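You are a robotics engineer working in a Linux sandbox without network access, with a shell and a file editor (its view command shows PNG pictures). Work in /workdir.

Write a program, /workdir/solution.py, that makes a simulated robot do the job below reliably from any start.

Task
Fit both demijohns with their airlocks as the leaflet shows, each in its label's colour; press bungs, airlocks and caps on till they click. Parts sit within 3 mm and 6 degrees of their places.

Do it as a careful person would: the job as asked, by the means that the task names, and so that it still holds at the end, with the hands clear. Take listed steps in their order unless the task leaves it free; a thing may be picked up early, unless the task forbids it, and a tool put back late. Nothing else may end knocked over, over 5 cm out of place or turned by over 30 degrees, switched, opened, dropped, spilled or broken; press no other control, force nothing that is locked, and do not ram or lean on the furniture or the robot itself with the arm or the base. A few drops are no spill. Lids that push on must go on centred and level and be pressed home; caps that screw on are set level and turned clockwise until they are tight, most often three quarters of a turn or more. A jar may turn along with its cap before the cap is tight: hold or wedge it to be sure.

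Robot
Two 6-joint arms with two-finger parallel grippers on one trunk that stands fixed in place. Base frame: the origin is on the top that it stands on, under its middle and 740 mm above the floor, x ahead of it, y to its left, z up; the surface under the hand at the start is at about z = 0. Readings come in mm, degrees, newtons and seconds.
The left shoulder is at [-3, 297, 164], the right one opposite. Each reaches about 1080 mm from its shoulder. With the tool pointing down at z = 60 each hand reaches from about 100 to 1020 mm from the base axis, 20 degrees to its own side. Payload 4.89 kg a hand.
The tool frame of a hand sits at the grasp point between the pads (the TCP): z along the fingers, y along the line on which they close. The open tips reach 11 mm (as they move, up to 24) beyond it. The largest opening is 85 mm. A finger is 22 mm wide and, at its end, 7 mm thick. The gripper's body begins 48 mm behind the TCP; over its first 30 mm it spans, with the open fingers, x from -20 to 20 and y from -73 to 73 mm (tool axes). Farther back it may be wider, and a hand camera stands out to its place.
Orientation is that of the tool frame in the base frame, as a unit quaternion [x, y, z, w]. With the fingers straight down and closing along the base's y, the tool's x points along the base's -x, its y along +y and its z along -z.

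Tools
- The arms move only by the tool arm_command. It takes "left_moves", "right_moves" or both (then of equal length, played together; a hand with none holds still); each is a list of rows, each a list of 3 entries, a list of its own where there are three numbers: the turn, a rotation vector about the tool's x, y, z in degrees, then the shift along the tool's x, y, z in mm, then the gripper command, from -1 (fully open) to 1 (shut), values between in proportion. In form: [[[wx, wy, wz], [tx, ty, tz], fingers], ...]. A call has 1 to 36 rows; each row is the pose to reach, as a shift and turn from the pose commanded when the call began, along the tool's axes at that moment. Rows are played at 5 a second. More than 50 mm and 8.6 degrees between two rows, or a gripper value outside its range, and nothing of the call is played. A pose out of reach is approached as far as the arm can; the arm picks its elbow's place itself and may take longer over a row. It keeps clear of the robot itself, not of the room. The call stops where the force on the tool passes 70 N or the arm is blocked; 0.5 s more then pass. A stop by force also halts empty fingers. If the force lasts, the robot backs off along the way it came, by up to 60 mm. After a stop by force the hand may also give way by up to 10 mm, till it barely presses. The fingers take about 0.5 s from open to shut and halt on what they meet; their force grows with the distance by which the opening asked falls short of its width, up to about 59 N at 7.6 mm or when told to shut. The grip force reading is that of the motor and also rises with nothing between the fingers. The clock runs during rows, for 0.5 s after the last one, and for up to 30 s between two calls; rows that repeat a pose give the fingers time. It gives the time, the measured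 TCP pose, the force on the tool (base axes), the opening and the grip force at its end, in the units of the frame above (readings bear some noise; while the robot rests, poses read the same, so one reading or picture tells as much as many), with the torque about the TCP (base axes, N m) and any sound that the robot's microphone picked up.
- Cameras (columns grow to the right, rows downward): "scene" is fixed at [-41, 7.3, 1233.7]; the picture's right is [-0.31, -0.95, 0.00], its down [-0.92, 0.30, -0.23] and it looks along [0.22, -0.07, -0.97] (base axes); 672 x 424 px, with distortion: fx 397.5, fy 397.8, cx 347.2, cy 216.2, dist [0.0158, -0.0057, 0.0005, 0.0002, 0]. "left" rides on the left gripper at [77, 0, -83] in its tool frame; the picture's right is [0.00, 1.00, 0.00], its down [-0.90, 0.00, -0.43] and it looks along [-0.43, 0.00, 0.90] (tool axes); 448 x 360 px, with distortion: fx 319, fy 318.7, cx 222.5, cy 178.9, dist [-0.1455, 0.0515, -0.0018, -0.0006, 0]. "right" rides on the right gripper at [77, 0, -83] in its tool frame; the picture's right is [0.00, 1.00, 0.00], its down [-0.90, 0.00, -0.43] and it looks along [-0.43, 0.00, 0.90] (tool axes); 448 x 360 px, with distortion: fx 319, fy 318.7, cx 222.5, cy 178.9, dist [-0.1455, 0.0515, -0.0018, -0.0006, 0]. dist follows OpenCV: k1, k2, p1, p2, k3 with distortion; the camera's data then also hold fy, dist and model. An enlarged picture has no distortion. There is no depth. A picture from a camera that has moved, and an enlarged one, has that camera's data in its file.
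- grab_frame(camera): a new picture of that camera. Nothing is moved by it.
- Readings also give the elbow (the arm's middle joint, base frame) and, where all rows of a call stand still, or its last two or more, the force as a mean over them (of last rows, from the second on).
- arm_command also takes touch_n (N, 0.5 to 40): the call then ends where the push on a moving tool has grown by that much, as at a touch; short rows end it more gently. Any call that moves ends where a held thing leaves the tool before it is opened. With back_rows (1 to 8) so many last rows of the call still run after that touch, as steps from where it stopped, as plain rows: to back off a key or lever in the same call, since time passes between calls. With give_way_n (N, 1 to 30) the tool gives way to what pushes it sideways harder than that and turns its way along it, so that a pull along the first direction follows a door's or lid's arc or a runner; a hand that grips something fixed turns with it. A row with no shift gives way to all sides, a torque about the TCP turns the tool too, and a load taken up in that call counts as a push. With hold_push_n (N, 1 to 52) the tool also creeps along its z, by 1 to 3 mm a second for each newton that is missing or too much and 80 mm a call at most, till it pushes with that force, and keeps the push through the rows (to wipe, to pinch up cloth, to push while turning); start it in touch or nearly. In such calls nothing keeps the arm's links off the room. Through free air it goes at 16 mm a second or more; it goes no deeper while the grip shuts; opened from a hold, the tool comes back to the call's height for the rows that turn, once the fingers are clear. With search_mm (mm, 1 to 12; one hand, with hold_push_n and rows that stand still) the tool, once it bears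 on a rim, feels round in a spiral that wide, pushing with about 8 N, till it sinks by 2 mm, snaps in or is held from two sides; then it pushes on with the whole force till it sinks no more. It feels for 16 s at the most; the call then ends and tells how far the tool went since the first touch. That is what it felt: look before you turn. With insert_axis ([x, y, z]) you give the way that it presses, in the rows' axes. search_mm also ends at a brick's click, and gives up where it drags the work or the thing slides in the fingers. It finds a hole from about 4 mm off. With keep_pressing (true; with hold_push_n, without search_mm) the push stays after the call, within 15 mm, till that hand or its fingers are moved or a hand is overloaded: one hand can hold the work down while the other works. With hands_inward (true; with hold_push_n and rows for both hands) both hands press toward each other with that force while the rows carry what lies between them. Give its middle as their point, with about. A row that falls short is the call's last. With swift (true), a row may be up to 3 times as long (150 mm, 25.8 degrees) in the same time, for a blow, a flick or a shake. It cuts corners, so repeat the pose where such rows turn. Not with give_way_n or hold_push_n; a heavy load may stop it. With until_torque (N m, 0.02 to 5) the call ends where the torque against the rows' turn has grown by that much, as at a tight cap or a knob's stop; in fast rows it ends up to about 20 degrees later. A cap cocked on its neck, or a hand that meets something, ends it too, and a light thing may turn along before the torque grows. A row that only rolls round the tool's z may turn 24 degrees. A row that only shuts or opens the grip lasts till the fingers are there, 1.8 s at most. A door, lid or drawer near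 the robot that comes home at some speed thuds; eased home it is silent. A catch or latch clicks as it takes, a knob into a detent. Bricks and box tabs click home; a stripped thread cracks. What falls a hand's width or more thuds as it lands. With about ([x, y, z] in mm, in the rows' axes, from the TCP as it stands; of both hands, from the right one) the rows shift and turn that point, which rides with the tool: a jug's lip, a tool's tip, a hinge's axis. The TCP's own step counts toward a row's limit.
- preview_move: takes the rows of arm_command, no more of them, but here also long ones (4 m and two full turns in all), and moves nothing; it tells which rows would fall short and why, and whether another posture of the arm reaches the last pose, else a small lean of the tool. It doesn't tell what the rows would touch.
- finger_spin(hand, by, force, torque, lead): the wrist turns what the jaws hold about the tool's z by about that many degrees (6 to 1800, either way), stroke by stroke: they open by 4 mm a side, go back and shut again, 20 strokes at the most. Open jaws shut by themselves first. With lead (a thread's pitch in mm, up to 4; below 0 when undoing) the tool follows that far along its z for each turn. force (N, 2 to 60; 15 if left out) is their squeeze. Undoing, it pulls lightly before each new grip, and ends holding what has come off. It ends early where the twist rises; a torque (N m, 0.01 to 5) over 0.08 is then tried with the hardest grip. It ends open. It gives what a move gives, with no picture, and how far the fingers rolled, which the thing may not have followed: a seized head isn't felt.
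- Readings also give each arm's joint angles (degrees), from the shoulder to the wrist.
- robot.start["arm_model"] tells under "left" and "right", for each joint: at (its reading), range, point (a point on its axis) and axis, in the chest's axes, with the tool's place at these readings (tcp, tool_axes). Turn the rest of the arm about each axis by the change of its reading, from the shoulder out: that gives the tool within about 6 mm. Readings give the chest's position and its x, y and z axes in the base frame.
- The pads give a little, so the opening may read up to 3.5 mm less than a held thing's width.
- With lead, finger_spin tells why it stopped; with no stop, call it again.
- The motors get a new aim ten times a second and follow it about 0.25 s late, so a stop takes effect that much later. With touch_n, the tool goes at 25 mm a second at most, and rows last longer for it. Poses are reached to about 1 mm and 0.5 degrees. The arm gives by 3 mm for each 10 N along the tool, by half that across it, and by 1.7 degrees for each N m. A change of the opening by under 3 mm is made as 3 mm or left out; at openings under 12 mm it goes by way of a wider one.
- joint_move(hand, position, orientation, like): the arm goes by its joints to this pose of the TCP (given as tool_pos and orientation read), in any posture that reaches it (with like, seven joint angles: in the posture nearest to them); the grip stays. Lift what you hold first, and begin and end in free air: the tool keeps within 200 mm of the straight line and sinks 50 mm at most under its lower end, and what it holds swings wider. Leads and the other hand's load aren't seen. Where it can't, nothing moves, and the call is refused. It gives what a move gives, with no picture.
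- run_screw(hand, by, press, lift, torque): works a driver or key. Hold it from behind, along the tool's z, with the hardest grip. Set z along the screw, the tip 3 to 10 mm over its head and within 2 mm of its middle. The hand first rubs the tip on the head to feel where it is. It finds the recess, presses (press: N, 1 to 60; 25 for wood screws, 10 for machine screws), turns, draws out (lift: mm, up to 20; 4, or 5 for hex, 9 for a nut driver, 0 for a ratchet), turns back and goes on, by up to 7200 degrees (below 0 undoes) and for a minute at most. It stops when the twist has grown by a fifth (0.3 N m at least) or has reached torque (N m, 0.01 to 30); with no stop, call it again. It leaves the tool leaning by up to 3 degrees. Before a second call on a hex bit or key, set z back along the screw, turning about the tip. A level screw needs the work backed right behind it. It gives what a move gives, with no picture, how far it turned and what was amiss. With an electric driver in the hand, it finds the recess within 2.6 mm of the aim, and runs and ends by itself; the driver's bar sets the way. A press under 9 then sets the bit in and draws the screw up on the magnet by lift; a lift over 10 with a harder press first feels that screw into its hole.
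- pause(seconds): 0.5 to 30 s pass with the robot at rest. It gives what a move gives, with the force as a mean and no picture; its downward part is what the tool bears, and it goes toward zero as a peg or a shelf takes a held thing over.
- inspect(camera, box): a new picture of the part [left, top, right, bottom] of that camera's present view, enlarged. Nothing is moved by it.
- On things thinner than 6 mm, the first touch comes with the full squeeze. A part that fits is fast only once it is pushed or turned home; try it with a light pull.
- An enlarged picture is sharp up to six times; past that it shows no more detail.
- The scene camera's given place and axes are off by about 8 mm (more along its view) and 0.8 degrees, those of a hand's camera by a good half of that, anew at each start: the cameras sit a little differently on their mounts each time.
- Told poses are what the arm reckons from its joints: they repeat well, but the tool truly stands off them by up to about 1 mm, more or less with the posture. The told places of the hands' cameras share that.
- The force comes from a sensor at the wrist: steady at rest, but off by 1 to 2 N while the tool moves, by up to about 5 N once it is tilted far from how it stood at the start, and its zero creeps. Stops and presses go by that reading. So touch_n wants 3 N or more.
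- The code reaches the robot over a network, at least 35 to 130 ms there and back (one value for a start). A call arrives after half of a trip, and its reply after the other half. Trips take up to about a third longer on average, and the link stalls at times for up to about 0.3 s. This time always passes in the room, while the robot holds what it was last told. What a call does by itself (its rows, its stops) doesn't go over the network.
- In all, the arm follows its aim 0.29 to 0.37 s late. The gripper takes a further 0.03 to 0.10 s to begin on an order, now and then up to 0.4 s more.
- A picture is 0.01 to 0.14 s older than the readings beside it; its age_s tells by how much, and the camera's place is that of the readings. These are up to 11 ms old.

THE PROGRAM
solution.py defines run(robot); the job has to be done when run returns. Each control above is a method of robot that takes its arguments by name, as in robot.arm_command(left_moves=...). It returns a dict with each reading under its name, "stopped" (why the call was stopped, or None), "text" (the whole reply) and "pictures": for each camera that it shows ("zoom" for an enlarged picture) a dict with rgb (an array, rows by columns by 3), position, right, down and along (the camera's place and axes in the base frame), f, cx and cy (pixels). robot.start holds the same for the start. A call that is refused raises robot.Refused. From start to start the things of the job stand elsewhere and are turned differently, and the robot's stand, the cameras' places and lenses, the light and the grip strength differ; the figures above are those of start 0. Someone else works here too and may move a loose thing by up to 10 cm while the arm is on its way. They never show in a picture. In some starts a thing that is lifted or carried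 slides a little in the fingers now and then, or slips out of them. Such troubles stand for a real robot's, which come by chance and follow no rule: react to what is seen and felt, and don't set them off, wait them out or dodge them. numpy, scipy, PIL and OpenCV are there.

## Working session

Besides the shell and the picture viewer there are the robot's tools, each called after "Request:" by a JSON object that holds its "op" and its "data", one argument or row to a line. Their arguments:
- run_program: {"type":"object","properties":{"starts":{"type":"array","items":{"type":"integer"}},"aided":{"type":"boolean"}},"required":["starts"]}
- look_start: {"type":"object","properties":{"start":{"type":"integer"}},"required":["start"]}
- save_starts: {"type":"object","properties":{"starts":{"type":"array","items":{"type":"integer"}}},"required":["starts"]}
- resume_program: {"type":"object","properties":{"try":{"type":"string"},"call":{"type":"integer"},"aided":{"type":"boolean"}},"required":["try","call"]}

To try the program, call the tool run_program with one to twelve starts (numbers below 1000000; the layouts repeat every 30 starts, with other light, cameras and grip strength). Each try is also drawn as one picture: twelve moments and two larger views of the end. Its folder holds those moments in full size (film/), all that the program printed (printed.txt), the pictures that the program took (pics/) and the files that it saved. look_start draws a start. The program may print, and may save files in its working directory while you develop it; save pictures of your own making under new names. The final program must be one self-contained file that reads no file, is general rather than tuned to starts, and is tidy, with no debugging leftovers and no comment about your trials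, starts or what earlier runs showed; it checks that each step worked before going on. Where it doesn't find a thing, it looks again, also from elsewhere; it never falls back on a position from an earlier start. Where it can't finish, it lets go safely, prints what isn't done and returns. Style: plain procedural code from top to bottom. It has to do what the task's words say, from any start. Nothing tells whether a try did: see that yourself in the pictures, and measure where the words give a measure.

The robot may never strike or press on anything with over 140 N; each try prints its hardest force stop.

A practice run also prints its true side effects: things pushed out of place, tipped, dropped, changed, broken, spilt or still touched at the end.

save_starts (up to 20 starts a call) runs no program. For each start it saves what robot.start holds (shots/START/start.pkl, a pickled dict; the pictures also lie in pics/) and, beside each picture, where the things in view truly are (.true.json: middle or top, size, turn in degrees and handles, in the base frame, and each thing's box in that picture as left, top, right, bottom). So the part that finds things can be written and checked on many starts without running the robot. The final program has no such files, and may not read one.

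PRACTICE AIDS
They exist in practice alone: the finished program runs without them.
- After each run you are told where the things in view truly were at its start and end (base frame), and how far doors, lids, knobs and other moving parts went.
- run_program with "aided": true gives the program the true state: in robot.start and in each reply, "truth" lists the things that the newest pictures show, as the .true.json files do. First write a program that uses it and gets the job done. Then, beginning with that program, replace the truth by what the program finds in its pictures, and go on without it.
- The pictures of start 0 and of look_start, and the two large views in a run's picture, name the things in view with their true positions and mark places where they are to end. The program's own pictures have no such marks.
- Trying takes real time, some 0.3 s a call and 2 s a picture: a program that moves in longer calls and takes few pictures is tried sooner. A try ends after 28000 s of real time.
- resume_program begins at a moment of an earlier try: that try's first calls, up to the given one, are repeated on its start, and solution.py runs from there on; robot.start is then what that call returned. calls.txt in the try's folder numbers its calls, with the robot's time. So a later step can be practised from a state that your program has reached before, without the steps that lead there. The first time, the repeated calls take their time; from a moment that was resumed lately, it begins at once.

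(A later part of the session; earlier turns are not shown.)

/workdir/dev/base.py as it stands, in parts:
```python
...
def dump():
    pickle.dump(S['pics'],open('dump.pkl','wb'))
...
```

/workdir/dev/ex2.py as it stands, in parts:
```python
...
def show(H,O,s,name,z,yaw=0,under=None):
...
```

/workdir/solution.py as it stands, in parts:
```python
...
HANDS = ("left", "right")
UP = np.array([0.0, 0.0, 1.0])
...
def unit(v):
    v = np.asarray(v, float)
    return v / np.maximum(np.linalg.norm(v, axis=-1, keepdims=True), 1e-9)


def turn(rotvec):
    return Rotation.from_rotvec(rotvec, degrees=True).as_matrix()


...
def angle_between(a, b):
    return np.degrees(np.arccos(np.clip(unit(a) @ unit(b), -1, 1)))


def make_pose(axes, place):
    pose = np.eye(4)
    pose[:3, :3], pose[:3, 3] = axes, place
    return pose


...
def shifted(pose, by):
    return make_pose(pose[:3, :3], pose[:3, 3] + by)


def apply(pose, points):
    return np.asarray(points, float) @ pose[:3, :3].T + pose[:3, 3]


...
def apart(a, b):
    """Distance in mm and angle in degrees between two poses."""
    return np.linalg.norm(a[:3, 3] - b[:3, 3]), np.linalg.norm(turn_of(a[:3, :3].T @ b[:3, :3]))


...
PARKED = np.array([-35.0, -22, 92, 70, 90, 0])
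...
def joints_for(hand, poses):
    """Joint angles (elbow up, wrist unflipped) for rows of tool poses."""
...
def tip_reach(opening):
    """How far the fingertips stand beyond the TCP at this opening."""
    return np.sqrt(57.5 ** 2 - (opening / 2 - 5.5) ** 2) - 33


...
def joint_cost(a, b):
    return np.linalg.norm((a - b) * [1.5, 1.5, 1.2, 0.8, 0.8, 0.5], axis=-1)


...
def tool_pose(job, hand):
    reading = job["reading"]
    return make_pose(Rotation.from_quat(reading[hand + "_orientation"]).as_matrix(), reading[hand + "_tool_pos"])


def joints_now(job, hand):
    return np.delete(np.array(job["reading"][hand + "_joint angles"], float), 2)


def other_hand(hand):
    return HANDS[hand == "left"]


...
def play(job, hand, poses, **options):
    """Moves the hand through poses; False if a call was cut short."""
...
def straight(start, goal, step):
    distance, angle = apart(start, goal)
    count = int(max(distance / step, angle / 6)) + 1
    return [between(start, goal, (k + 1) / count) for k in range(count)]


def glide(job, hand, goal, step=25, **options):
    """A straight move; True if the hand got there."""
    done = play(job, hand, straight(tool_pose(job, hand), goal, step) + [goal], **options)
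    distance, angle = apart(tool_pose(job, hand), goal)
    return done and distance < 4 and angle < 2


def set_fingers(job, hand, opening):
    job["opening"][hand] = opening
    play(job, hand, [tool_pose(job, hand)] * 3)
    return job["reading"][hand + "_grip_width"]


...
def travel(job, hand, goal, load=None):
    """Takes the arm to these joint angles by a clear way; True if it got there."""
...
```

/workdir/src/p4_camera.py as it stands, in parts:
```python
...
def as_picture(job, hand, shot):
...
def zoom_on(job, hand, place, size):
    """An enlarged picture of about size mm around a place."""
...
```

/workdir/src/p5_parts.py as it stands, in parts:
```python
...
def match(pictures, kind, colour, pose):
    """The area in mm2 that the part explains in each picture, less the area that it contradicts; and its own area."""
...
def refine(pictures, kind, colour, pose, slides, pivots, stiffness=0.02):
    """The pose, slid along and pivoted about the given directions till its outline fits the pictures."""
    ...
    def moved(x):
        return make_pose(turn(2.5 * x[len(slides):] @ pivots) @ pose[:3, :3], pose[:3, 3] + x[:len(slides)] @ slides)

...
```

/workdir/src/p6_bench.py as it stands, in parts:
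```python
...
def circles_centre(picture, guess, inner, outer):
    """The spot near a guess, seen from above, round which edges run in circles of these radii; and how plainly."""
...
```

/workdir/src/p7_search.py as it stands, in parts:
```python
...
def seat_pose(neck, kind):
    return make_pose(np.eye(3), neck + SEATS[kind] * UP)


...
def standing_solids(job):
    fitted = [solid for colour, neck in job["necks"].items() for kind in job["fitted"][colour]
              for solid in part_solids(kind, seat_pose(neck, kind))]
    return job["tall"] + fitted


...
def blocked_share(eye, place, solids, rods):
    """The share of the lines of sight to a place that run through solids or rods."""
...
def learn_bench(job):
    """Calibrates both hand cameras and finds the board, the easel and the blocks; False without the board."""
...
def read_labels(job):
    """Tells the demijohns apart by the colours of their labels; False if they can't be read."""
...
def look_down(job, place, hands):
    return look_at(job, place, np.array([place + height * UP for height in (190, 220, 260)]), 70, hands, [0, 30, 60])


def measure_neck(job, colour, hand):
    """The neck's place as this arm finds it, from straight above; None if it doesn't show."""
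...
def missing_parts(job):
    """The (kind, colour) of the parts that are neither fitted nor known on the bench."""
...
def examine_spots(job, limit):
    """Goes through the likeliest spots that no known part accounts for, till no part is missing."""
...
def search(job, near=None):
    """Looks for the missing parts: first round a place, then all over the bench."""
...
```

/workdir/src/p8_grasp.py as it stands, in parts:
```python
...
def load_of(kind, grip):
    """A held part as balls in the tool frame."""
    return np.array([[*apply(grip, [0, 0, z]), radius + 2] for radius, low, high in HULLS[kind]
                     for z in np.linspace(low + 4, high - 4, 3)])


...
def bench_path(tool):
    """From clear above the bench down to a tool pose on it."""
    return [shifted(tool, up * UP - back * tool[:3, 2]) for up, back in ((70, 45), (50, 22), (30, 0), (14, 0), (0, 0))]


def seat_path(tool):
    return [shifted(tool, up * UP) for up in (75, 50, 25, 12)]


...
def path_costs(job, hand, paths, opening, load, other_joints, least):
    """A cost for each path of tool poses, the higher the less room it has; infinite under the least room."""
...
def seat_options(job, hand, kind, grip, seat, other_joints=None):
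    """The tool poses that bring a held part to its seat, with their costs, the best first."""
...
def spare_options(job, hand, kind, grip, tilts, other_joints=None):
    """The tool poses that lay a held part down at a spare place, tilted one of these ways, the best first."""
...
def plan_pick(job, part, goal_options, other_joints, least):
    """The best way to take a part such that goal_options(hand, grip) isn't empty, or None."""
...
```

View /workdir/start0/pics/000_scene.png

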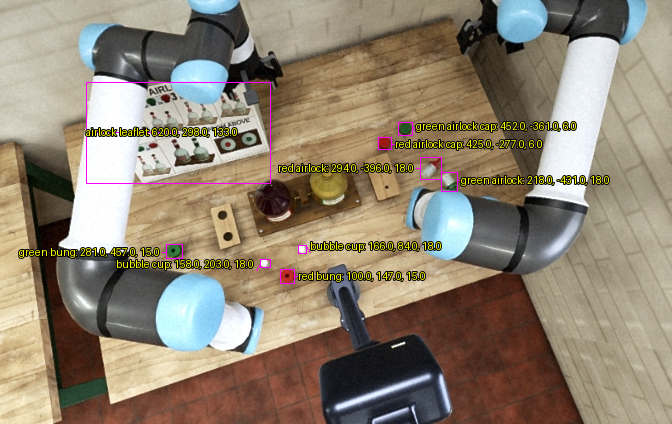

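```bash
cd /workdir; for r in 013 014 015 016 020; do echo == $r; cut -c1-230 runs/${r}_start52/printed.txt | head -60; done
```

```text
== 013
go left 3 True [0.31 0.14] [ 0.1  0.2 -0.2 -0.2  0.   0. ]
go right 3 True [1.19 0.  ] [ 0.05 -0.06  0.03 -0.13  0.    0.05]
   grip None [191.7, 63.8, 39.4] [0.0, -1.3, 3.2] [0.1, 0.06, -0.01] 36.5 30.2 ['clock: 16.1']
go right 3 True [2.3  0.53] [-0.39  0.09  0.09 -0.22 -0.3  -0.19]
view 48.55760814749488 39.31890206100181
go left 2 True [1.2  0.35] [ 0.    0.06 -0.19 -0.34 -0.26 -0.15]
   touch stopped in row 7 (right hand): the force on the tool changed by as much as was asked; the commanded pose now lies on the row's line, as far along as the tool got [320.2, -154.5, 232.1] [0.9, -0.9, -0.1] [0.07, 0.22, 0.0] 
    T [('green bung', [318.0, -156.0, 203.0], 16)]
   touch stopped in row 10 (right hand): the force on the tool changed by as much as was asked; the commanded pose now lies on the row's line, as far along as the tool got [319.9, -154.9, 237.1] [0.4, -0.4, 0.5] [0.04, 0.02, 0.0] 
   20 None [320.4, -154.6, 236.9] [-0.2, -0.3, 17.8] [-0.08, 0.15, -0.01] 14.4 0.4 ['clock: 41.5']
   35 None [319.8, -154.6, 236.1] [-6.5, -3.5, 34.0] [-0.1, 0.25, -0.02] 14.7 1.8 ['clock: 43.5', 'heard: snap']
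   50 stopped in row 5 (right hand): the force on the tool passed its limit at 84 N (the readings are from after the stop); the commanded pose is now the measured one [320.0, -154.7, 236.1] [1.6, -0.8, 1.9] [0.1, 0.05, -0.01] 14.1
    T [('green bung', [320.0, -155.0, 197.0], 0)]
go right 3 True [0.54 0.11] [-0.04 -0.03 -0.06  0.02  0.   -0.14]
   grip None [442.6, -196.9, 87.4] [1.2, -0.3, -0.5] [0.04, 0.14, 0.0] 35.2 28.2 ['clock: 55.4', 'stops so far: 1, the hardest at 84 N']
go right 3 True [0.3  0.16] [-0.09  0.09 -0.01 -0.12 -0.1   0.01]
    T [('green airlock', [320.0, -155.0, 262.0], 0), ('green airlock cap', [223.0, -113.0, 6.0], 0)]
   touch stopped in row 13 (right hand): the force on the tool changed by as much as was asked; the commanded pose now lies on the row's line, as far along as the tool got [319.9, -155.4, 278.6] [1.3, -0.1, 1.1] [0.03, 0.11, 0.0] 
    T [('green airlock', [320.0, -155.0, 230.0], 0), ('green airlock cap', [223.0, -113.0, 6.0], 0)]
   10 None [320.6, -155.0, 278.3] [1.4, 0.6, 9.3] [-0.09, 0.23, 0.01] 35.2 28.7 ['clock: 68.3', 'stops so far: 1, the hardest at 84 N']
   20 None [320.7, -155.0, 278.1] [1.1, 0.3, 19.7] [-0.04, 0.22, 0.0] 35.2 28.4 ['clock: 70.3', 'stops so far: 1, the hardest at 84 N']
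   30 None [320.8, -155.2, 274.8] [-0.1, -4.5, 28.8] [-0.01, 0.13, -0.01] 35.2 28.7 ['clock: 72.3', 'heard: snap', 'stops so far: 1, the hardest at 84 N']
   40 None [321.0, -155.0, 257.9] [-0.2, -4.0, 23.8] [-0.09, 0.14, -0.01] 35.2 29.4 ['clock: 74.2', 'stops so far: 1, the hardest at 84 N']
    T [('green airlock', [320.0, -155.0, 229.0], 0), ('green airlock cap', [223.0, -113.0, 6.0], 0)]
   touch stopped in row 9 (right hand): the force on the tool changed by as much as was asked; the commanded pose now lies on the row's line, as far along as the tool got [319.6, -155.1, 291.2] [0.4, -0.2, 0.3] [0.04, 0.02, 0.0] 2
   20 None [319.5, -155.5, 291.1] [-2.7, -2.8, 19.1] [0.07, 0.19, -0.01] 26.2 7.1 ['clock: 83.9', 'stops so far: 1, the hardest at 84 N']
   35 None [319.5, -155.4, 291.0] [-5.5, -3.7, 34.5] [0.0, 0.22, -0.01] 26.2 6.5 ['clock: 85.8', 'stops so far: 1, the hardest at 84 N']
   50 None [319.5, -155.3, 290.9] [-7.5, -3.7, 49.6] [-0.13, 0.34, -0.02] 26.9 7.6 ['clock: 87.8', 'stops so far: 1, the hardest at 84 N']
    T [('green airlock', [320.0, -155.0, 229.0], 0), ('green airlock cap', [223.0, -113.0, 6.0], 0)]
go right 3 True [0.51 0.23] [-0.17 -0.03 -0.04 -0.27 -0.2  -0.17]
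   grip None [190.9, -6.4, 55.7] [0.9, -0.7, -0.5] [0.11, 0.14, -0.01] 20.8 28.7 ['clock: 97.5', 'stops so far: 1, the hardest at 84 N']
go right 3 True [1.24 0.49] [ 0.31  0.39 -0.31 -0.22  0.4   0.21]
    T [('bubble cup', [320.0, -154.0, 298.0], 0), ('bubble cup', [212.0, 373.0, 18.0], 0)]
   touch stopped in row 17 (right hand): the force on the tool changed by as much as was asked; the commanded pose now lies on the row's line, as far along as the tool got [319.5, -154.4, 292.0] [-0.1, -0.7, 0.9] [0.09, 0.01, -0.0
    T [('bubble cup', [320.0, -154.0, 254.0], 0), ('bubble cup', [212.0, 373.0, 18.0], 0)]
   open None [319.5, -154.4, 292.0] [0.0, -0.4, -0.6] [0.05, 0.0, -0.01] 27.5 0.0 ['clock: 110.1', 'stops so far: 1, the hardest at 84 N']
    T [('bubble cup', [319.0, -159.0, 241.0], 0), ('bubble cup', [212.0, 373.0, 18.0], 0)]
    T [('bubble cup', [319.0, -159.0, 241.0], 0), ('bubble cup', [212.0, 373.0, 18.0], 0)]
go right 3 True [1.   0.11] [-0.06  0.04  0.04  0.19  0.1  -0.06]
   grip stopped in row 3 (right hand): the held thing left the tool; the commanded pose is now the measured one [222.3, -110.9, 35.0] [-0.2, 0.2, 2.4] [-0.02, 0.11, 0.0] 31.4 0.1 ['clock: 120.8', 'stops so far: 1, the hardest at 8
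go right 3 True [0.73 0.11] [-0.19 -0.01 -0.01  0.08 -0.1  -0.19]
    T [('green airlock cap', [223.0, -115.0, 6.0], 0)]
   touch stopped in row 9 (right hand): the force on the tool changed by as much as was asked; the commanded pose now lies on the row's line, as far along as the tool got [320.1, -154.9, 288.7] [1.8, -1.6, -1.4] [0.03, 0.12, 0.0] 
    T [('green airlock cap', [223.0, -115.0, 6.0], 0)]
    T [('green airlock cap', [223.0, -115.0, 6.0], 0)]
   touch stopped in row 12 (right hand): the force on the tool changed by as much as was asked; the commanded pose now lies on the row's line, as far along as the tool got [320.6, -154.4, 291.8] [1.1, -0.9, 1.4] [0.12, 0.13, -0.02
   10 None [320.6, -154.3, 291.7] [-0.5, -1.2, 8.4] [0.06, 0.15, -0.01] 20.8 0.0 ['clock: 139.9', 'stops so far: 1, the hardest at 84 N']
   20 None [320.6, -154.8, 291.7] [-1.5, -1.8, 19.2] [0.07, 0.38, -0.01] 17.9 4.7 ['clock: 142.5', 'stops so far: 1, the hardest at 84 N']
   35 None [320.6, -154.8, 291.6] [-4.2, -3.2, 34.5] [0.02, 0.41, -0.01] 17.9 5.4 ['clock: 144.5', 'stops so far: 1, the hardest at 84 N']
   50 None [320.5, -154.7, 291.5] [-5.7, -4.3, 49.3] [-0.01, 0.57, -0.01] 18.2 6.1 ['clock: 146.5', 'stops so far: 1, the hardest at 84 N']
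    T [('bubble cup', [319.0, -159.0, 241.0], 0), ('bubble cup', [212.0, 373.0, 18.0], 0), ('red bung', [444.0, 135.0, 15.0], 0), ('red airlock', [505.0, -280.0, 18.0], 90), ('red airlock cap', [295.0, -494.0, 6.0], 0), ('green bu
== 014
   start None [222.7, -113.4, 55.4] [1.0, -1.0, -1.0] [0.13, 0.14, -0.01] 59.5 0.0 []
[ 39.4  -6.  143.5 137.6  90.1  39.3]
every row is in reach
   down None [222.8, -111.5, 31.4] [-8.8, 5.0, 17.2] [-0.72, -1.54, 0.04] 59.5 0.1 []
[ 41.7  -1.2 145.6 146.3  92.8  41.5]
    T [('red airlock cap', [295.0, -494.0, 6.0], 0), ('green airlock cap', [223.0, -113.0, 6.0], 0)]
   down None [222.0, -110.6, 31.9] [-16.7, 6.4, 32.6] [-1.0, -3.03, 0.03] 59.5 0.1 []
[ 41.3  -1.4 145.7 146.1  92.   41.1]
   grip stopped in row 3 (right hand): the force on the tool passed its limit  [221.3, -110.4, 35.3] [-0.8, -0.2, 2.6] [0.01, -0.07, -0.02] 33.3 0.1 []
    T [('red airlock cap', [295.0, -494.0, 6.0], 0), ('green airlock cap', [223.0, -111.0, 6.0], 0)]
   up None [225.2, -113.9, 168.9] [0.5, -1.4, -1.1] [0.21, 0.06, -0.04] 35.8 0.2 []
go right 3 True [1.39 0.41] [-0.29 -0.01 -0.01  0.08 -0.2  -0.59]
    T [('green airlock cap', [222.0, -111.0, 6.0], 0)]
   touch None [320.2, -154.6, 250.0] [1.0, 0.0, -0.3] [0.0, 0.14, -0.01] 35.8 0.1 []
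    T [('green airlock cap', [222.0, -111.0, 6.0], 0)]
    T [('green airlock cap', [222.0, -111.0, 6.0], 0)]
   touch stopped in row 12 (right hand): the force on the tool changed by as mu [320.3, -154.8, 291.7] [1.1, -0.7, 0.8] [0.07, 0.14, -0.01] 19.8 0.4 []
   10 None [320.3, -154.8, 291.5] [-0.8, -1.6, 10.4] [0.05, 0.18, -0.02] 19.8 0.4 []
   20 None [320.3, -154.7, 291.4] [-2.4, -1.7, 20.3] [-0.08, 0.26, -0.02] 20.5 1.4 []
   30 None [320.3, -154.6, 291.3] [-3.8, -2.5, 30.3] [-0.09, 0.35, -0.03] 20.8 2.9 []
   40 None [320.4, -154.6, 291.4] [-5.4, -3.7, 40.3] [-0.07, 0.4, -0.02] 19.5 13.2 []
    T [('bubble cup', [319.0, -159.0, 241.0], 0), ('bubble cup', [212.0, 373.0, 18.0], 0), ('red bung', [444.0, 135.0, 15.0], 0), ('red airlock', [505.0, -280.0, 18.0], 90), ('red airlock cap', [295.0, -494.0, 6.0], 0), ('green bu
== 015
5 15 28 w 20.8 27.6 held [ 0.  0. 30.] landed [ -2. -30. -19.] 90
== 016
5 19 22.5 w 20.8 18.5 held [ 0.  0. 30.] landed [ -3. -19. -19.] 90
== 020
[(np.float64(8.306345305917912), 20, -12, 1), (np.float64(8.30634530591795), -20, -12, 1), (np.float64(9.751197958579013), 0, -20, -1)]
go right 3 True [1.26 0.38] [-0.04  0.03  0.16  0.57 -0.1  -0.08]
   down None [219.4, -113.0, 27.6] [0.9, -0.3, 0.1] [0.02, 0.14, 0.0] 54.7 0.1 []
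   grip None [219.3, -113.0, 27.8] [0.5, -0.6, -0.3] [0.06, 0.06, 0.02] 41.3 28.1 []
    T [('red airlock cap', [295.0, -494.0, 6.0], 0), ('green airlock cap', [223.0, -113.0, 6.0], 0)]
   up None [219.0, -113.3, 174.1] [1.4, -0.1, -0.7] [0.0, 0.17, -0.03] 41.3 28.7 []
go right 3 True [1.31 0.41] [-0.45 -0.36  0.18  0.02 -0.37 -0.18]
    T [('green airlock cap', [320.0, -155.0, 288.0], 1)]
   touch stopped in row 10 (right hand): the force on the tool changed by as mu [316.4, -154.9, 288.9] [1.0, -0.4, 0.9] [0.04, 0.13, 0.01] 41.3 28.5 []
    T [('green airlock cap', [320.0, -155.0, 267.0], 0)]
    T [('green airlock cap', [320.0, -155.0, 267.0], 0)]
   touch stopped in row 10 (right hand): the force on the tool changed by as mu [320.4, -155.3, 297.1] [0.4, 0.2, 0.5] [-0.03, 0.03, 0.0] 20.5 0.1 []
   10 None [320.6, -155.2, 296.8] [-0.6, -0.9, 9.8] [-0.03, 0.15, -0.01] 20.5 0.1 []
   20 None [320.4, -155.2, 295.9] [-3.0, -1.5, 20.2] [-0.17, 0.2, -0.01] 20.5 1.2 ['heard: snap']
   30 None [320.4, -155.1, 295.8] [-4.9, -2.1, 30.7] [-0.21, 0.23, -0.01] 20.8 2.2 []
   40 None [320.4, -154.8, 295.5] [-6.0, -2.6, 38.1] [-0.32, 0.38, -0.03] 17.9 3.5 []
    T [('green airlock cap', [320.0, -155.0, 266.0], 0)]
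    T [('bubble cup', [319.0, -159.0, 241.0], 0), ('bubble cup', [212.0, 373.0, 18.0], 0)]
```

```bash
cd /workdir; for r in 017 018 019; do echo == $r; cut -c1-200 runs/${r}_start52/printed.txt | head -40; done; cat dev/ex11.py
```

```text
== 017
5 1 0 w 20.8 18.9 held [ 0.  0. 20.] 0 landed [ 2.  0. -2.] 0
5 3 0 w 20.8 18.5 held [ 0.  0. 20.] 0 landed [ 0.  2. -2.] 0
5 5 0 w 20.8 18.0 held [ 0.  0. 24.] 1 landed [ 0.  3. -6.] 0
5 3 60 w 20.5 18.7 held [-1. -2. 21.] 1 landed [ 2. -1. -2.] 4
5 5 60 w 20.8 48.7 held [ 1.  1. 21.] 1 landed [ 2.  0. -2.] 4
10 3 0 w 20.5 17.7 held [-1.  0. 21.] 0 landed [-1.  0. -3.] 0
10 6 0 w 20.5 18.8 held [ 1.  0. 23.] 0 landed [ 0.  0. -5.] 0
10 9 0 w 20.5 5.8 held [ 0.  0. 26.] 1 landed [ 2.  1. -8.] 0
10 12 0 w 20.8 18.1 held [ 1.  0. 30.] 0 landed [  0.   0. -12.] 0
5 8 60 w 20.8 19.6 held [ 0.  0. 25.] 2 landed [-6.  3. -7.] 0
5 12 60 w 20.8 17.9 held [-1. -1. 29.] 0 landed [ -3.   2. -11.] 0
== 018
   touch stopped in row 11 (right hand): the force on the tool changed by as mu [319.8, -156.7, 282.8] [0.9, -0.1, 0.3] [0.01, 0.12, 0.0] 0.0 39.4 []
    T [('bubble cup', [319.0, -159.0, 241.0], 0), ('bubble cup', [212.0, 373.0, 18.0], 0)]
   drag None [320.4, -153.1, 283.3] [-0.2, -1.1, 5.1] [-0.04, 0.15, -0.01] 0.0 39.6 []
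    T [('bubble cup', [320.0, -157.0, 242.0], 5), ('bubble cup', [212.0, 373.0, 18.0], 0)]
    T [('bubble cup', [320.0, -159.0, 241.0], 0), ('bubble cup', [212.0, 373.0, 18.0], 0)]
   touch stopped in row 11 (right hand): the force on the tool changed by as mu [320.0, -157.0, 282.6] [1.2, 0.1, 0.3] [0.0, 0.15, -0.02] 0.0 39.7 []
    T [('bubble cup', [320.0, -159.0, 241.0], 0), ('bubble cup', [212.0, 373.0, 18.0], 0)]
   drag None [319.9, -153.6, 283.1] [1.7, -1.2, 2.6] [0.04, 0.15, -0.02] 0.0 39.3 []
    T [('bubble cup', [320.0, -157.0, 242.0], 5), ('bubble cup', [212.0, 373.0, 18.0], 0)]
    T [('bubble cup', [320.0, -159.0, 241.0], 0), ('bubble cup', [212.0, 373.0, 18.0], 0)]
   touch stopped in row 11 (right hand): the force on the tool changed by as mu [320.0, -153.2, 282.6] [0.7, -1.1, 0.5] [0.14, 0.09, -0.02] 0.0 39.3 []
    T [('bubble cup', [320.0, -159.0, 241.0], 1), ('bubble cup', [212.0, 373.0, 18.0], 0)]
   drag None [320.1, -155.3, 282.5] [1.3, 1.3, 2.2] [0.07, 0.14, -0.02] 0.0 39.0 []
    T [('bubble cup', [320.0, -160.0, 241.0], 0), ('bubble cup', [212.0, 373.0, 18.0], 0)]
    T [('bubble cup', [320.0, -160.0, 241.0], 0), ('bubble cup', [212.0, 373.0, 18.0], 0)]
   touch stopped in row 11 (right hand): the force on the tool changed by as mu [319.0, -154.5, 282.7] [0.4, -0.4, 0.9] [0.03, 0.06, -0.01] 0.0 39.3 []
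    T [('bubble cup', [320.0, -160.0, 241.0], 0), ('bubble cup', [212.0, 373.0, 18.0], 0)]
   drag None [320.3, -154.5, 282.7] [-2.8, 1.1, 8.6] [-0.05, 0.29, -0.02] 0.0 38.9 []
    T [('bubble cup', [321.0, -160.0, 241.0], 1), ('bubble cup', [212.0, 373.0, 18.0], 0)]
    T [('bubble cup', [321.0, -159.0, 241.0], 0), ('bubble cup', [212.0, 373.0, 18.0], 0)]
go right 3 True [0.6 0.2] [-0.06 -0.06  0.04 -0.11  0.   -0.26]
(array([-32.52]), array([30.78]))
   down stopped in row 2 (right hand): the force on the tool changed by as muc [222.7, -112.4, 111.9] [0.5, -0.7, -0.8] [0.09, 0.08, -0.02] 60.5 0.1 []
   grip None [222.7, -112.3, 112.1] [0.2, -1.1, -0.9] [0.15, 0.0, -0.01] 36.5 0.3 []
    T [('red airlock cap', [295.0, -494.0, 6.0], 0), ('green airlock cap', [223.0, -113.0, 6.0], 0)]
   up None [223.3, -113.0, 170.3] [1.0, -1.1, -1.0] [0.15, 0.13, -0.03] 36.5 0.1 []
go right 3 True [0.81 0.36] [ 0.21  0.29 -0.21 -0.12  0.2   0.21]
    T [('green airlock cap', [223.0, -113.0, 6.0], 0)]
   touch None [320.2, -155.7, 249.6] [0.5, -0.4, -0.3] [0.04, 0.08, 0.0] 36.5 0.1 []
    T [('green airlock cap', [223.0, -113.0, 6.0], 0)]
    T [('green airlock cap', [223.0, -113.0, 6.0], 0)]
   touch stopped in row 12 (right hand): the force on the tool changed by as mu [320.0, -155.0, 291.9] [1.3, -1.2, 0.3] [0.16, 0.19, 0.0] 20.5 0.0 []
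   10 None [320.0, -155.1, 291.8] [-0.9, -2.7, 10.4] [0.04, 0.11, -0.01] 20.5 0.0 []
   20 None [320.0, -155.0, 291.7] [-2.1, -3.0, 20.3] [0.03, 0.26, -0.01] 20.8 1.1 []
   30 None [320.0, -154.9, 291.6] [-3.7, -3.6, 30.0] [-0.04, 0.34, -0.01] 20.8 2.7 []
   40 None [319.9, -155.0, 291.6] [-5.0, -4.9, 39.7] [0.03, 0.41, -0.01] 19.5 13.2 []
    T [('bubble cup', [321.0, -159.0, 241.0], 0), ('bubble cup', [212.0, 373.0, 18.0], 0), ('red bung', [444.0, 135.0, 15.0], 0), ('red airlock', [505.0, -280.0, 18.0], 90), ('red airlock cap', [295.0
== 019
   touch stopped in row 9 (right hand): the force on the tool changed by as muc [319.8, -156.8, 282.6] [1.0, -0.4, 0.6] [0.06, 0.13, -0.01] 0.0 38.7 []
    T [('bubble cup', [319.0, -159.0, 241.0], 0), ('bubble cup', [212.0, 373.0, 18.0], 0)]
   drag None [320.6, -153.8, 282.4] [-0.2, -3.7, 9.5] [-0.06, 0.13, -0.02] 0.0 38.4 []
    T [('bubble cup', [320.0, -156.0, 241.0], 0), ('bubble cup', [212.0, 373.0, 18.0], 0)]
    T [('bubble cup', [320.0, -156.0, 241.0], 0), ('bubble cup', [212.0, 373.0, 18.0], 0)]
   touch stopped in row 9 (right hand): the force on the tool changed by as muc [319.8, -156.6, 282.4] [0.9, -0.4, -0.2] [0.04, 0.12, -0.01] 0.0 38.7 []
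    T [('bubble cup', [320.0, -156.0, 241.0], 0), ('bubble cup', [212.0, 373.0, 18.0], 0)]
   drag None [319.6, -153.7, 282.5] [0.9, -1.8, 4.9] [-0.05, 0.14, -0.01] 0.0 39.0 []
    T [('bubble cup', [320.0, -153.0, 241.0], 0), ('bubble cup', [212.0, 373.0, 18.0], 0)]
    T [('bubble cup', [320.0, -153.0, 241.0], 0), ('bubble cup', [212.0, 373.0, 18.0], 0)]
   touch stopped in row 10 (right hand): the force on the tool changed by as mu [319.7, -153.7, 282.6] [1.0, -0.4, -0.4] [0.05, 0.13, -0.01] 0.0 39.0 []
    T [('bubble cup', [320.0, -153.0, 241.0], 0), ('bubble cup', [212.0, 373.0, 18.0], 0)]
   drag None [319.9, -156.0, 282.7] [1.1, 1.1, 3.9] [0.2, 0.18, -0.01] 0.0 39.1 []
    T [('bubble cup', [320.0, -155.0, 241.0], 0), ('bubble cup', [212.0, 373.0, 18.0], 0)]
    T [('bubble cup', [320.0, -156.0, 241.0], 0), ('bubble cup', [212.0, 373.0, 18.0], 0)]
   touch stopped in row 10 (right hand): the force on the tool changed by as mu [318.7, -155.1, 282.7] [0.3, -0.8, 0.0] [0.11, 0.02, 0.0] 0.0 39.1 []
    T [('bubble cup', [320.0, -156.0, 241.0], 0), ('bubble cup', [212.0, 373.0, 18.0], 0)]
   drag None [320.6, -154.9, 282.6] [-0.5, -0.8, 1.8] [0.05, 0.09, -0.01] 0.0 38.8 []
    T [('bubble cup', [322.0, -155.0, 241.0], 0), ('bubble cup', [212.0, 373.0, 18.0], 0)]
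    T [('bubble cup', [322.0, -156.0, 241.0], 0), ('bubble cup', [212.0, 373.0, 18.0], 0)]
(np.float64(-8.96724828955303), 20, 0)
def body(job):
    L,R=HANDS
    N=[320,-155]
    def side(name): zoom(job,L,N+[260],90,name);tr(job,name)
    job['opening'][R]=55;c=[223,-113]
    def G(p,Y,t): return down(p,Y,t)@make_pose(np.eye(3),[np.sign(t)*-5*S,0,-22.4-2])
    opts=[]
    for S in (1,-1):
      for Y in range(-90,90,10):
        for t in (-20,-12,12,20): opts.append((clearance(R,joints_for(R,[G(c+[z],Y,t) for z in (8,40,80,150)]),SOL,[],55)[0].min(),Y,t,S))
    print(sorted(opts)[-3:]);_,Y,t,S=max(opts)
    if _<0: return
    glide(job,R,down(N+[360],0));go(job,R,G(c+[150],Y,t))
    glide(job,R,G(c+[40],Y,t),touch_n=8);glide(job,R,G(c+[3],Y,t),step=8,touch_n=8);say(job,R,'down')
    set_fingers(job,R,36);say(job,R,'grip');zoom(job,R,c+[6],120);tr(job,'cap')
    glide(job,R,G(c+[150],Y,t));say(job,R,'up');go(job,R,G(N+[340],0,t))
    glide(job,R,G(N+[285],0,t));side('green airlock cap');glide(job,R,G(N+[250],0,t),step=3,touch_n=5);say(job,R,'touch');side('green airlock cap')
    set_fingers(job,R,55);glide(job,R,G(N+[310],0,t));side('green airlock cap');glide(job,R,down(N+[320],0));set_fingers(job,R,20)
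    glide(job,R,down(N+[250],0),step=3,touch_n=5);say(job,R,'touch')
    for f in (10,20,30,40):
        play(job,R,[tool_pose(job,R)]*6,hold_push_n=f);say(job,R,f)
    glide(job,R,down(N+[360],0));side('green airlock cap');side('cup')
```

```bash
cd /workdir; cat > src/p9_job.py <<'EOF'


# ---------------------------------------------------------------- handling the parts

PARKS = np.array([PARKED, [60, -20, 45, 25, 90, 0], [-60, -20, 45, 25, 90, 0], [-100, -20, 45, 25, 90, 0]])
PRESS_OPENING = {"bung": 14, "airlock": 28, "cap": 20}
SEATED_WITHIN = {"bung": 8, "airlock": 6, "cup": 3, "cap": 4}
FINGERS_DOWN = np.diag([-1.0, 1, -1])


def holding(job, hand, kind):
    return GRIPS[kind]["squeeze"] + 1.2 < job["reading"][hand + "_grip_width"] < GRIPS[kind]["width"] + 2.5


def squared(grip):
    """A grip as the shutting fingers leave it: the part midway between them, its axis across theirs."""
    return make_pose(turn([0, np.degrees(np.arctan2(grip[0, 2], grip[2, 2])), 0]), grip[:3, 3] * [1, 0, 1])


def forget(job, part):
    job["parts"] = [other for other in job["parts"] if other is not part]


def still_there(job, hand, part):
    """Looks at a part from where the hand is and brings its pose up to date; False if it has moved."""
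    kind, colour, place = part["kind"], part["colour"], part["pose"][:3, 3]
    picture = zoom_on(job, hand, place, 130)
    if blocked_share(picture["pose"][:3, 3], place, standing_solids(job), []) > 0.35:
        return True
    pose = refine([picture], kind, colour, part["pose"], np.eye(3)[:2], UP, 0.3)
    gains, areas = match([picture], kind, colour, pose)
    distance, angle = apart(pose, part["pose"])
    if areas[0] < 100:
        return True
    if gains[0] < 0.25 * areas[0] or distance > 5 or angle > 7:
        return False
    part["pose"] = pose
    return True


def grip_seen(job, hand, part, grip):
    """The grip as the hand's camera shows it now; None if the part is gone."""
    if not holding(job, hand, part["kind"]):
        return None
    tool = tool_pose(job, hand)
    picture = zoom_on(job, hand, (tool @ grip)[:3, 3], 110)
    pose = refine([picture], part["kind"], part["colour"], tool @ grip, tool[:3, [0, 2]].T, tool[:3, 1], 2.0)
    return squared(np.linalg.inv(tool) @ pose)


def move_to(job, hand, tool, opening, other_joints=PARKED):
    """Takes the empty hand to a pose by a clear way, with its fingers at this opening."""
    job["opening"][hand] = opening
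    if not (travel(job, other_hand(hand), other_joints) and travel(job, hand, joints_for(hand, tool)[0])):
        return False
    if abs(job["reading"][hand + "_grip_width"] - opening) > 2:
        set_fingers(job, hand, opening)
    return True


def follow(job, hand, path, **options):
    """Moves the hand straight from pose to pose; True if it got to the last one."""
    corners = [tool_pose(job, hand)] + list(path)
    poses = [pose for a, b in zip(corners, corners[1:]) for pose in straight(a, b, 15)]
    return play(job, hand, poses + poses[-1:], **options) and apart(tool_pose(job, hand), path[-1])[0] < 3


def back_off(job, hand, tool):
    """Draws the hand back from a pose on the bench, along the way that it came."""
    height = tool_pose(job, hand)[2, 3]
    follow(job, hand, [pose for pose in bench_path(tool)[:0:-1] if pose[2, 3] > height + 3] + bench_path(tool)[:1])


def pick_up(job, part, plan):
    """Takes a part as planned and lifts it; the grip as it turned out, or None."""
    hand, kind = plan["hand"], part["kind"]
    on_part = np.linalg.inv(part["pose"]) @ plan["tool"]
    if not move_to(job, hand, bench_path(plan["tool"])[0], plan["opening"], plan["other_joints"]):
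        job["failed"].append((hand, plan["tool"]))
        return None
    grip, there = None, still_there(job, hand, part)
    tool = part["pose"] @ on_part
    if there:
        arrived = follow(job, hand, bench_path(tool)[1:], touch_n=6)
        there = still_there(job, hand, part)
        if there and arrived:
            set_fingers(job, hand, GRIPS[kind]["squeeze"])
            if holding(job, hand, kind):
                grip = squared(np.linalg.inv(tool_pose(job, hand)) @ part["pose"])
            else:
                set_fingers(job, hand, plan["opening"])
        back_off(job, hand, tool)
    if there and grip is None:
        job["failed"].append((hand, tool))
    forget(job, part)
    return None if grip is None else grip_seen(job, hand, part, grip)


def carry(job, hand, part, grip, goal_options, path_to):
    """Takes a held part to the start of the path to a goal: (its tool pose there or None, the grip or None)."""
    for _ in range(4):
        options = goal_options(hand, grip)
        if not options:
            break
        starts = joints_for(hand, [path_to(tool)[0] for _, tool in options])
        order = np.argsort([cost for cost, _ in options] + joint_cost(starts, joints_now(job, hand)) / 25)
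        for k in order[:4]:
            arrived = travel(job, hand, starts[k], load_of(part["kind"], grip))
            if arrived or not holding(job, hand, part["kind"]):
                break
        before, grip = grip, grip_seen(job, hand, part, grip)
        if grip is None or not arrived:
            break
        distance, angle = apart(before, grip)
        if distance < 3 and angle < 4:
            goals = [tool for _, tool in goal_options(hand, grip)]
            return min(goals, key=lambda tool: sum(apart(tool, options[k][1])), default=None), grip
    return None, grip


def lower(job, hand, tool, gently, beyond):
    """Lowers the hand till it touches, at most a little beyond a pose; how far above that pose it halted."""
    if glide(job, hand, shifted(tool, gently * UP), touch_n=8):
        glide(job, hand, shifted(tool, -beyond * UP), step=3, touch_n=4)
    return tool_pose(job, hand)[2, 3] - tool[2, 3]


def rise(job, hand, height):
    glide(job, hand, shifted(tool_pose(job, hand), height * UP), step=15)


def put_down(job, hand, part, grip, tilts):
    """Lays a held part down at an open place on the bench, and opens the hand."""
    kind = part["kind"]
    tool, grip = carry(job, hand, part, grip, lambda h, g: spare_options(job, h, kind, g, tilts), bench_path)
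    if grip is not None:
        if tool is None:
            tool = shifted(tool_pose(job, hand), -(tool_pose(job, hand) @ grip)[2, 3] * UP)
        else:
            follow(job, hand, bench_path(tool)[1:-2], touch_n=8)
        lower(job, hand, tool, 14, 3)
        tool = tool_pose(job, hand)
        set_fingers(job, hand, GRIPS[kind]["width"] + 12)
        back_off(job, hand, tool)


def set_on_seat(job, hand, part, grip, seat):
    """Sets a held part onto its seat and lets go: (whether it did, the grip if the part is still held)."""
    kind = part["kind"]
    for _ in range(3):
        tool, grip = carry(job, hand, part, grip, lambda h, g: seat_options(job, h, kind, g, seat), seat_path)
        if tool is None:
            break
        glide(job, hand, seat_path(tool)[0])
        job["clicked"] = False
        above = lower(job, hand, tool, 36, 4)
        if above > SEATED_WITHIN[kind] and kind != "cup" and holding(job, hand, kind):
            play(job, hand, [tool_pose(job, hand)] * 3, hold_push_n=9, search_mm=5, insert_axis=(-tool[2, :3]).tolist())
            above = tool_pose(job, hand)[2, 3] - tool[2, 3]
        seated = above < SEATED_WITHIN[kind] and holding(job, hand, kind)
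        if seated:
            set_fingers(job, hand, GRIPS[kind]["width"] + 12)
        rise(job, hand, 75 - above)
        if seated:
            return True, None
    return False, grip


def come_over(job, hand, place, opening, headings):
    """Brings the fingertips, pointing down, over a place; the tool pose at which they would reach it, or None."""
    tools = [make_pose(turn([0, 0, heading]) @ FINGERS_DOWN, place + tip_reach(opening) * UP) for heading in headings]
    costs = path_costs(job, hand, [seat_path(shifted(tool, 10 * UP)) for tool in tools], opening, None, PARKED, 4)
    costs += joint_cost(joints_for(hand, tools), joints_now(job, hand)) / 25
    for k in np.argsort(costs)[:3]:
        if np.isfinite(costs[k]) and move_to(job, hand, shifted(tools[k], 60 * UP), opening):
            return tools[k]
    return None


def press_home(job, hand, kind, seat):
    """Presses a part down with the fingertips, harder by degrees; True once it has clicked in its place."""
    for _ in range(2):
        tool = come_over(job, hand, apply(seat, HULLS[kind][-1][2] * UP), PRESS_OPENING[kind], range(0, 360, 15))
        if tool is None:
            return False
        above = lower(job, hand, tool, 16, 4)
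        for force in (10, 18, 26, 34, 42, 50):
            if job["clicked"] or not -3 < above < 14:
                break
            play(job, hand, [tool_pose(job, hand)] * 6, hold_push_n=force)
            above = tool_pose(job, hand)[2, 3] - tool[2, 3]
        rise(job, hand, 50)
        if job["clicked"] and abs(above) < 2.5:
            return True
    return False


def cup_offset(job, hand, neck):
    """How far the cup's top stands off the airlock's middle, from straight above; None if it doesn't show."""
    rim = neck + (SEATS["airlock"] + 39) * UP
    picture = look_down(job, rim, [hand])
    if picture is None:
        return None
    rim, _ = circles_centre(picture, rim, 15, 19)
    top, plainness = circles_centre(picture, rim - 9 * UP, 9.3, 11.2)
    return (top - rim) * [1, 1, 0] if plainness > 0.1 else None


def centre_cup(job, hand, neck):
    """Slides the cup to the airlock's middle with the shut fingertips; True once it stands there."""
    for _ in range(6):
        offset = cup_offset(job, hand, neck)
        if offset is None:
            return False
        if np.linalg.norm(offset) < 1.5:
            return True
        stroke = -unit(offset) * min(np.linalg.norm(offset), 4)
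        heading = np.degrees(np.arctan2(offset[1], offset[0]))
        top = neck + (SEATS["cup"] + 18) * UP - stroke / 2
        tool = come_over(job, hand, top, 0, heading + np.array([0, 180, 20, -20, 160, 200]))
        if tool is None:
            return False
        if abs(lower(job, hand, tool, 14, 4)) < 3:
            start = tool_pose(job, hand)
            play(job, hand, [start] * 2 + straight(start, shifted(start, stroke), 1) + [shifted(start, stroke)] * 2,
                 hold_push_n=5)
        rise(job, hand, 50)
    return False


# ---------------------------------------------------------------- the job

def choose_plan(job, part, seat):
    """How to take a part: straight to its seat if that can be done, else to lay it down better first."""
    kind, others = part["kind"], job["parts"]
    forget(job, part)
    tilts = [tilt for tilt in REST_TILTS[kind] if tilt < 180 and (kind != "airlock" or tilt == 90)]
    plan = None
    for least, direct, park in itertools.product((3, -1, -4), (True, False), PARKS):
        plan = plan_pick(job, part, lambda hand, grip: seat_options(job, hand, kind, grip, seat, park) if direct
                         else spare_options(job, hand, kind, grip, tilts, park), park, least)
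        if plan is not None:
            plan.update(direct=direct, tilts=tilts)
            break
    job["parts"] = others
    return plan


def fit(job, kind, colour):
    """Fits one part to the demijohn of this colour; False if that couldn't be done."""
    last_seen = None
    for _ in range(8):
        if any(missing in missing_parts(job) for missing in ((kind, colour), (kind, None))):
            search(job, last_seen)
        parts = [part for part in job["parts"] if part["kind"] == kind and part["colour"] in (colour, None)]
        if not parts:
            return False
        part = min(parts, key=lambda part: apart(part["pose"], seat_pose(job["necks"][colour], kind))[0])
        last_seen = part["pose"][:3, 3]
        plan = choose_plan(job, part, seat_pose(job["necks"][colour], kind))
        if plan is None:
            forget(job, part)
            continue
        hand = plan["hand"]
        neck = measure_neck(job, colour, hand)
        if neck is None:
            return False
        seat = seat_pose(neck, kind)
        grip = pick_up(job, part, plan)
        seated = False
        if grip is not None and plan["direct"]:
            seated, grip = set_on_seat(job, hand, part, grip, seat)
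            last_seen = tool_pose(job, hand)[:3, 3]
        if grip is not None:
            put_down(job, hand, part, grip, plan["tilts"])
            last_seen = tool_pose(job, hand)[:3, 3]
        if seated:
            job["fitted"][colour].append(kind)
            if centre_cup(job, hand, neck) if kind == "cup" else press_home(job, hand, kind, seat):
                return True
            job["fitted"][colour].pop()
            return False
    return False


def park(job):
    for hand in HANDS + HANDS[:1]:
        job["opening"][hand] = 85
        travel(job, hand, PARKED)


def new_job(robot):
    """All that the program knows and keeps track of."""
    job = {"robot": robot, "reading": robot.start, "clicked": False, "rng": np.random.default_rng(0),
           "opening": dict.fromkeys(HANDS, 85), "fix": dict.fromkeys(HANDS, np.eye(4)), "wood": dict.fromkeys(HANDS),
           "tall": [UNSEEN], "low": [], "parts": [], "spots": [], "necks": {}, "measured": {}, "failed": [],
           "fitted": {colour: [] for colour in COLOURS}}
    job["lens"] = {hand: as_picture(job, hand, robot.start["pictures"][hand]) for hand in HANDS}
    job["mount"] = {hand: np.linalg.inv(tool_pose(job, hand)) @ job["lens"][hand]["told"] for hand in HANDS}
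    return job


def run(robot):
    job = new_job(robot)
    park(job)
    if learn_bench(job) and read_labels(job):
        examine_spots(job, 14)
        for step, colour in itertools.product(range(len(STEPS)), COLOURS):
            if len(job["fitted"][colour]) == step:
                fit(job, STEPS[step], colour)
    park(job)
    undone = [f"{kind} on the {colour} demijohn" for kind in STEPS for colour in COLOURS
              if kind not in job["fitted"][colour]]
    print("Not done: " + ", ".join(undone) if undone else "Both demijohns are fitted.")
EOF
cat > dev/tail.py <<'EOF'


# ================================================================ DEV ONLY
import pickle, time, traceback, functools
np.set_printoptions(precision=1, suppress=True, linewidth=200)
DEV = {"depth": 0, "truth": {}, "pics": [], "job": None, "events": []}

def _t(job): return f"[{job['reading']['clock']:6.1f}]" if job else ""
def _say(*a): print(_t(DEV["job"]), "  " * DEV["depth"], *a, flush=True)
def _axis(p): return f"{p[:3,3]} tilt {angle_between(p[:3,2],UP):.0f} hd {np.degrees(np.arctan2(p[1,2],p[0,2])):.0f}"
def _truth(kind, colour, place, fresh=True):
    name = {"cup": "bubble cup", "cap": f"{colour} airlock cap"}.get(kind, f"{colour} {kind}")
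    ts = [t for t in DEV.get("last", []) if t["name"] == name]
    if not ts: return "T?"
    t = min(ts, key=lambda t: np.linalg.norm(np.array(t["centre"]) - place))
    return f"err {place - np.array(t['centre'])} Ttilt {t['tilt']}"

_call = call
def call(job, name, **arguments):
    DEV["job"] = job; DEV["n"] = DEV.get("n", 0) + 1
    reply = _call(job, name, **arguments)
    if "truth" in reply: DEV["last"] = reply["truth"]
    heard = [l for l in reply["text"].splitlines() if l.startswith(("heard", "felt", "search"))]
    st = reply.get("stopped")
    if (st and "as much as was asked" not in st) or heard: _say("!! call", DEV["n"], (st or "")[:110], heard)
    if "search_mm" in arguments: _say("SEARCH", reply["text"][:400].replace("\n", " | "))
    return reply

_take = take
def take(job, hand, box_px=None):
    p = _take(job, hand, box_px); p["n"] = DEV["n"]; p["truth"] = DEV.get("last"); p["ctx"] = list(DEV.get("stack", [])); DEV["pics"].append(p); return p

def _wrap(name, after=None, before=None):
    f = globals()[name]
    @functools.wraps(f)
    def g(*a, **k):
        if before: _say(name, ">", before(*a, **k))
        DEV["depth"] += 1; DEV.setdefault("stack", []).append(name); t0 = time.process_time()
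        try: r = f(*a, **k)
        finally: DEV["depth"] -= 1; DEV["stack"].pop()
        if after:
            s = after(r, *a, **k)
            if s is not None: _say(name, s, f"#{DEV.get('n')} cpu {time.process_time()-t0:.1f}")
        return r
    globals()[name] = g

def _last_pic(**k): DEV["pics"][-1].update(k)
def _m(kind, colour, pose):
    g, a = match(DEV["pics"][-1:], kind, colour, pose); _last_pic(fit=(kind, colour, pose)); return f"m {g[0]/max(a[0],1):.2f}/{a[0]:.0f}"
def _rec(r, job, pictures, place, tint):
    if r is None: return f"NONE at {place} {tint} ({len(pictures)} pics)"
    g, a = match(pictures, r["kind"], r["colour"], r["pose"])
    for p in pictures: p["fit"] = (r["kind"], r["colour"], r["pose"])
    return f"{r['colour']} {r['kind']} {_axis(r['pose'])} m {np.round(g/a*100)} {_truth(r['kind'], r['colour'], r['pose'][:3,3])}"
def _grip(g): return None if g is None else f"{g[:3,3]} pitch {(180-np.degrees(np.arctan2(g[0,2],g[2,2]))+180)%360-180:.1f}"
def _seen(r, job, hand, part, grip):
    w = job["reading"][hand + "_grip_width"], job["reading"][hand + "_finger_force"]
    if r is None: return f"LOST {w}"
    pose = tool_pose(job, hand) @ r
    return f"{_grip(grip)} -> {_grip(r)} w {w} {_m(part['kind'], part['colour'], pose)} tilt {angle_between(pose[:3,2],UP):.0f} {_truth(part['kind'], part['colour'], pose[:3,3])}"
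_wrap("learn_bench", lambda r, job: f"{r} necks {job.get('unlabelled')} low {[s['pose'][:2,3] for s in job['low']]} spots {len(job['spots'])}")
_wrap("calibrate", lambda r, *a: "NONE" if r is None else None)
_wrap("label_tints", lambda r, *a: f"{r}")
_wrap("read_labels", lambda r, job: f"{r} {job['necks']}")
_wrap("recognise", _rec)
_wrap("search", lambda r, job, near=None: f"missing {missing_parts(job)}", lambda job, near=None: f"near {near} missing {missing_parts(job)}")
_wrap("look_at", lambda r, job, place, *a, **k: f"NONE {place}" if r is None else None)
_wrap("travel", lambda r, job, hand, goal, load=None: None if r else f"FAILED {hand} {goal} from {joints_now(job, hand)}")
_wrap("circles_centre", lambda r, p, guess, i, o: (p.setdefault("circles", []).append((r[0], i, o)), f"{r[0]} d {r[0]-guess} plain {r[1]:.2f} r{i}")[1])
_wrap("choose_plan", lambda r, job, part, seat: "NONE" if r is None else f"{r['hand']} cost {r['cost']:.1f} direct {r['direct']} grip {_grip(r['grip'])} open {r['opening']} lean {angle_between(r['tool'][:3,2],-UP):.0f} park {r['other_joints'][0]}")
_wrap("still_there", lambda r, job, hand, part: f"{r} {_axis(part['pose'])} {_m(part['kind'], part['colour'], part['pose'])} {_truth(part['kind'], part['colour'], part['pose'][:3,3])}")
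_wrap("grip_seen", _seen)
_wrap("follow", lambda r, job, hand, path, **k: None if r else f"SHORT {tool_pose(job, hand)[:3,3] - path[-1][:3,3]} {job['reading'][hand + '_contact_force']}")
_wrap("pick_up", lambda r, *a: f"{_grip(r)}" if r is None else None)
_wrap("lower", lambda r, job, hand, tool, *a: f"above {r:.1f} w {job['reading'][hand + '_grip_width']} F {job['reading'][hand + '_contact_force']}")
_wrap("put_down", lambda r, *a: "done", lambda *a: "")
_wrap("set_on_seat", lambda r, job, hand, part, grip, seat: f"{r[0]}" if not r[0] else None)
_wrap("press_home", lambda r, job, hand, kind, seat: f"{r}")
_wrap("cup_offset", lambda r, job, hand, neck: f"{r} {_truth('cup', None, neck + 43 * UP + (0 if r is None else r))}")
_wrap("centre_cup", lambda r, *a: f"{r}")
_wrap("fit", lambda r, job, kind, colour: f"=== {colour} {kind} {r}", lambda job, kind, colour: f"{colour} {kind}")

_run = run
def run(robot):
    try: _run(robot)
    except Exception: traceback.print_exc(); print(traceback.format_exc())
    finally:
        job = DEV["job"]
        for p in DEV["pics"]:
            p.pop("tints", None); p.pop("open", None)
            if p["wood"] is None: p["wood"] = job["wood"][p["hand"]]; p["pose"] = p["told"] @ job["fix"][p["hand"]]
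        pickle.dump({"pics": DEV["pics"], "job": {k: v for k, v in job.items() if k not in ("robot", "reading")}}, open("dump.pkl", "wb"))
        print("calls", DEV.get("n"), "pics", len(DEV["pics"]), "cpu", round(time.process_time()), "clock", job["reading"]["clock"])
EOF
cat > dev/mk.sh <<'EOF'
cd /workdir; cat src/p[0-9]*.py > solution.py; for f in "$@"; do cat dev/$f >> solution.py; done; python -c "import ast;ast.parse(open('/workdir/solution.py').read())"; wc -l solution.py
EOF
sh dev/mk.sh tail.py; python -c "exec(open('solution.py').read())"; df -h /workdir | tail -1
```

```text
1609 solution.py
/dev/vda        252G  2.0G   80G   3% /
```

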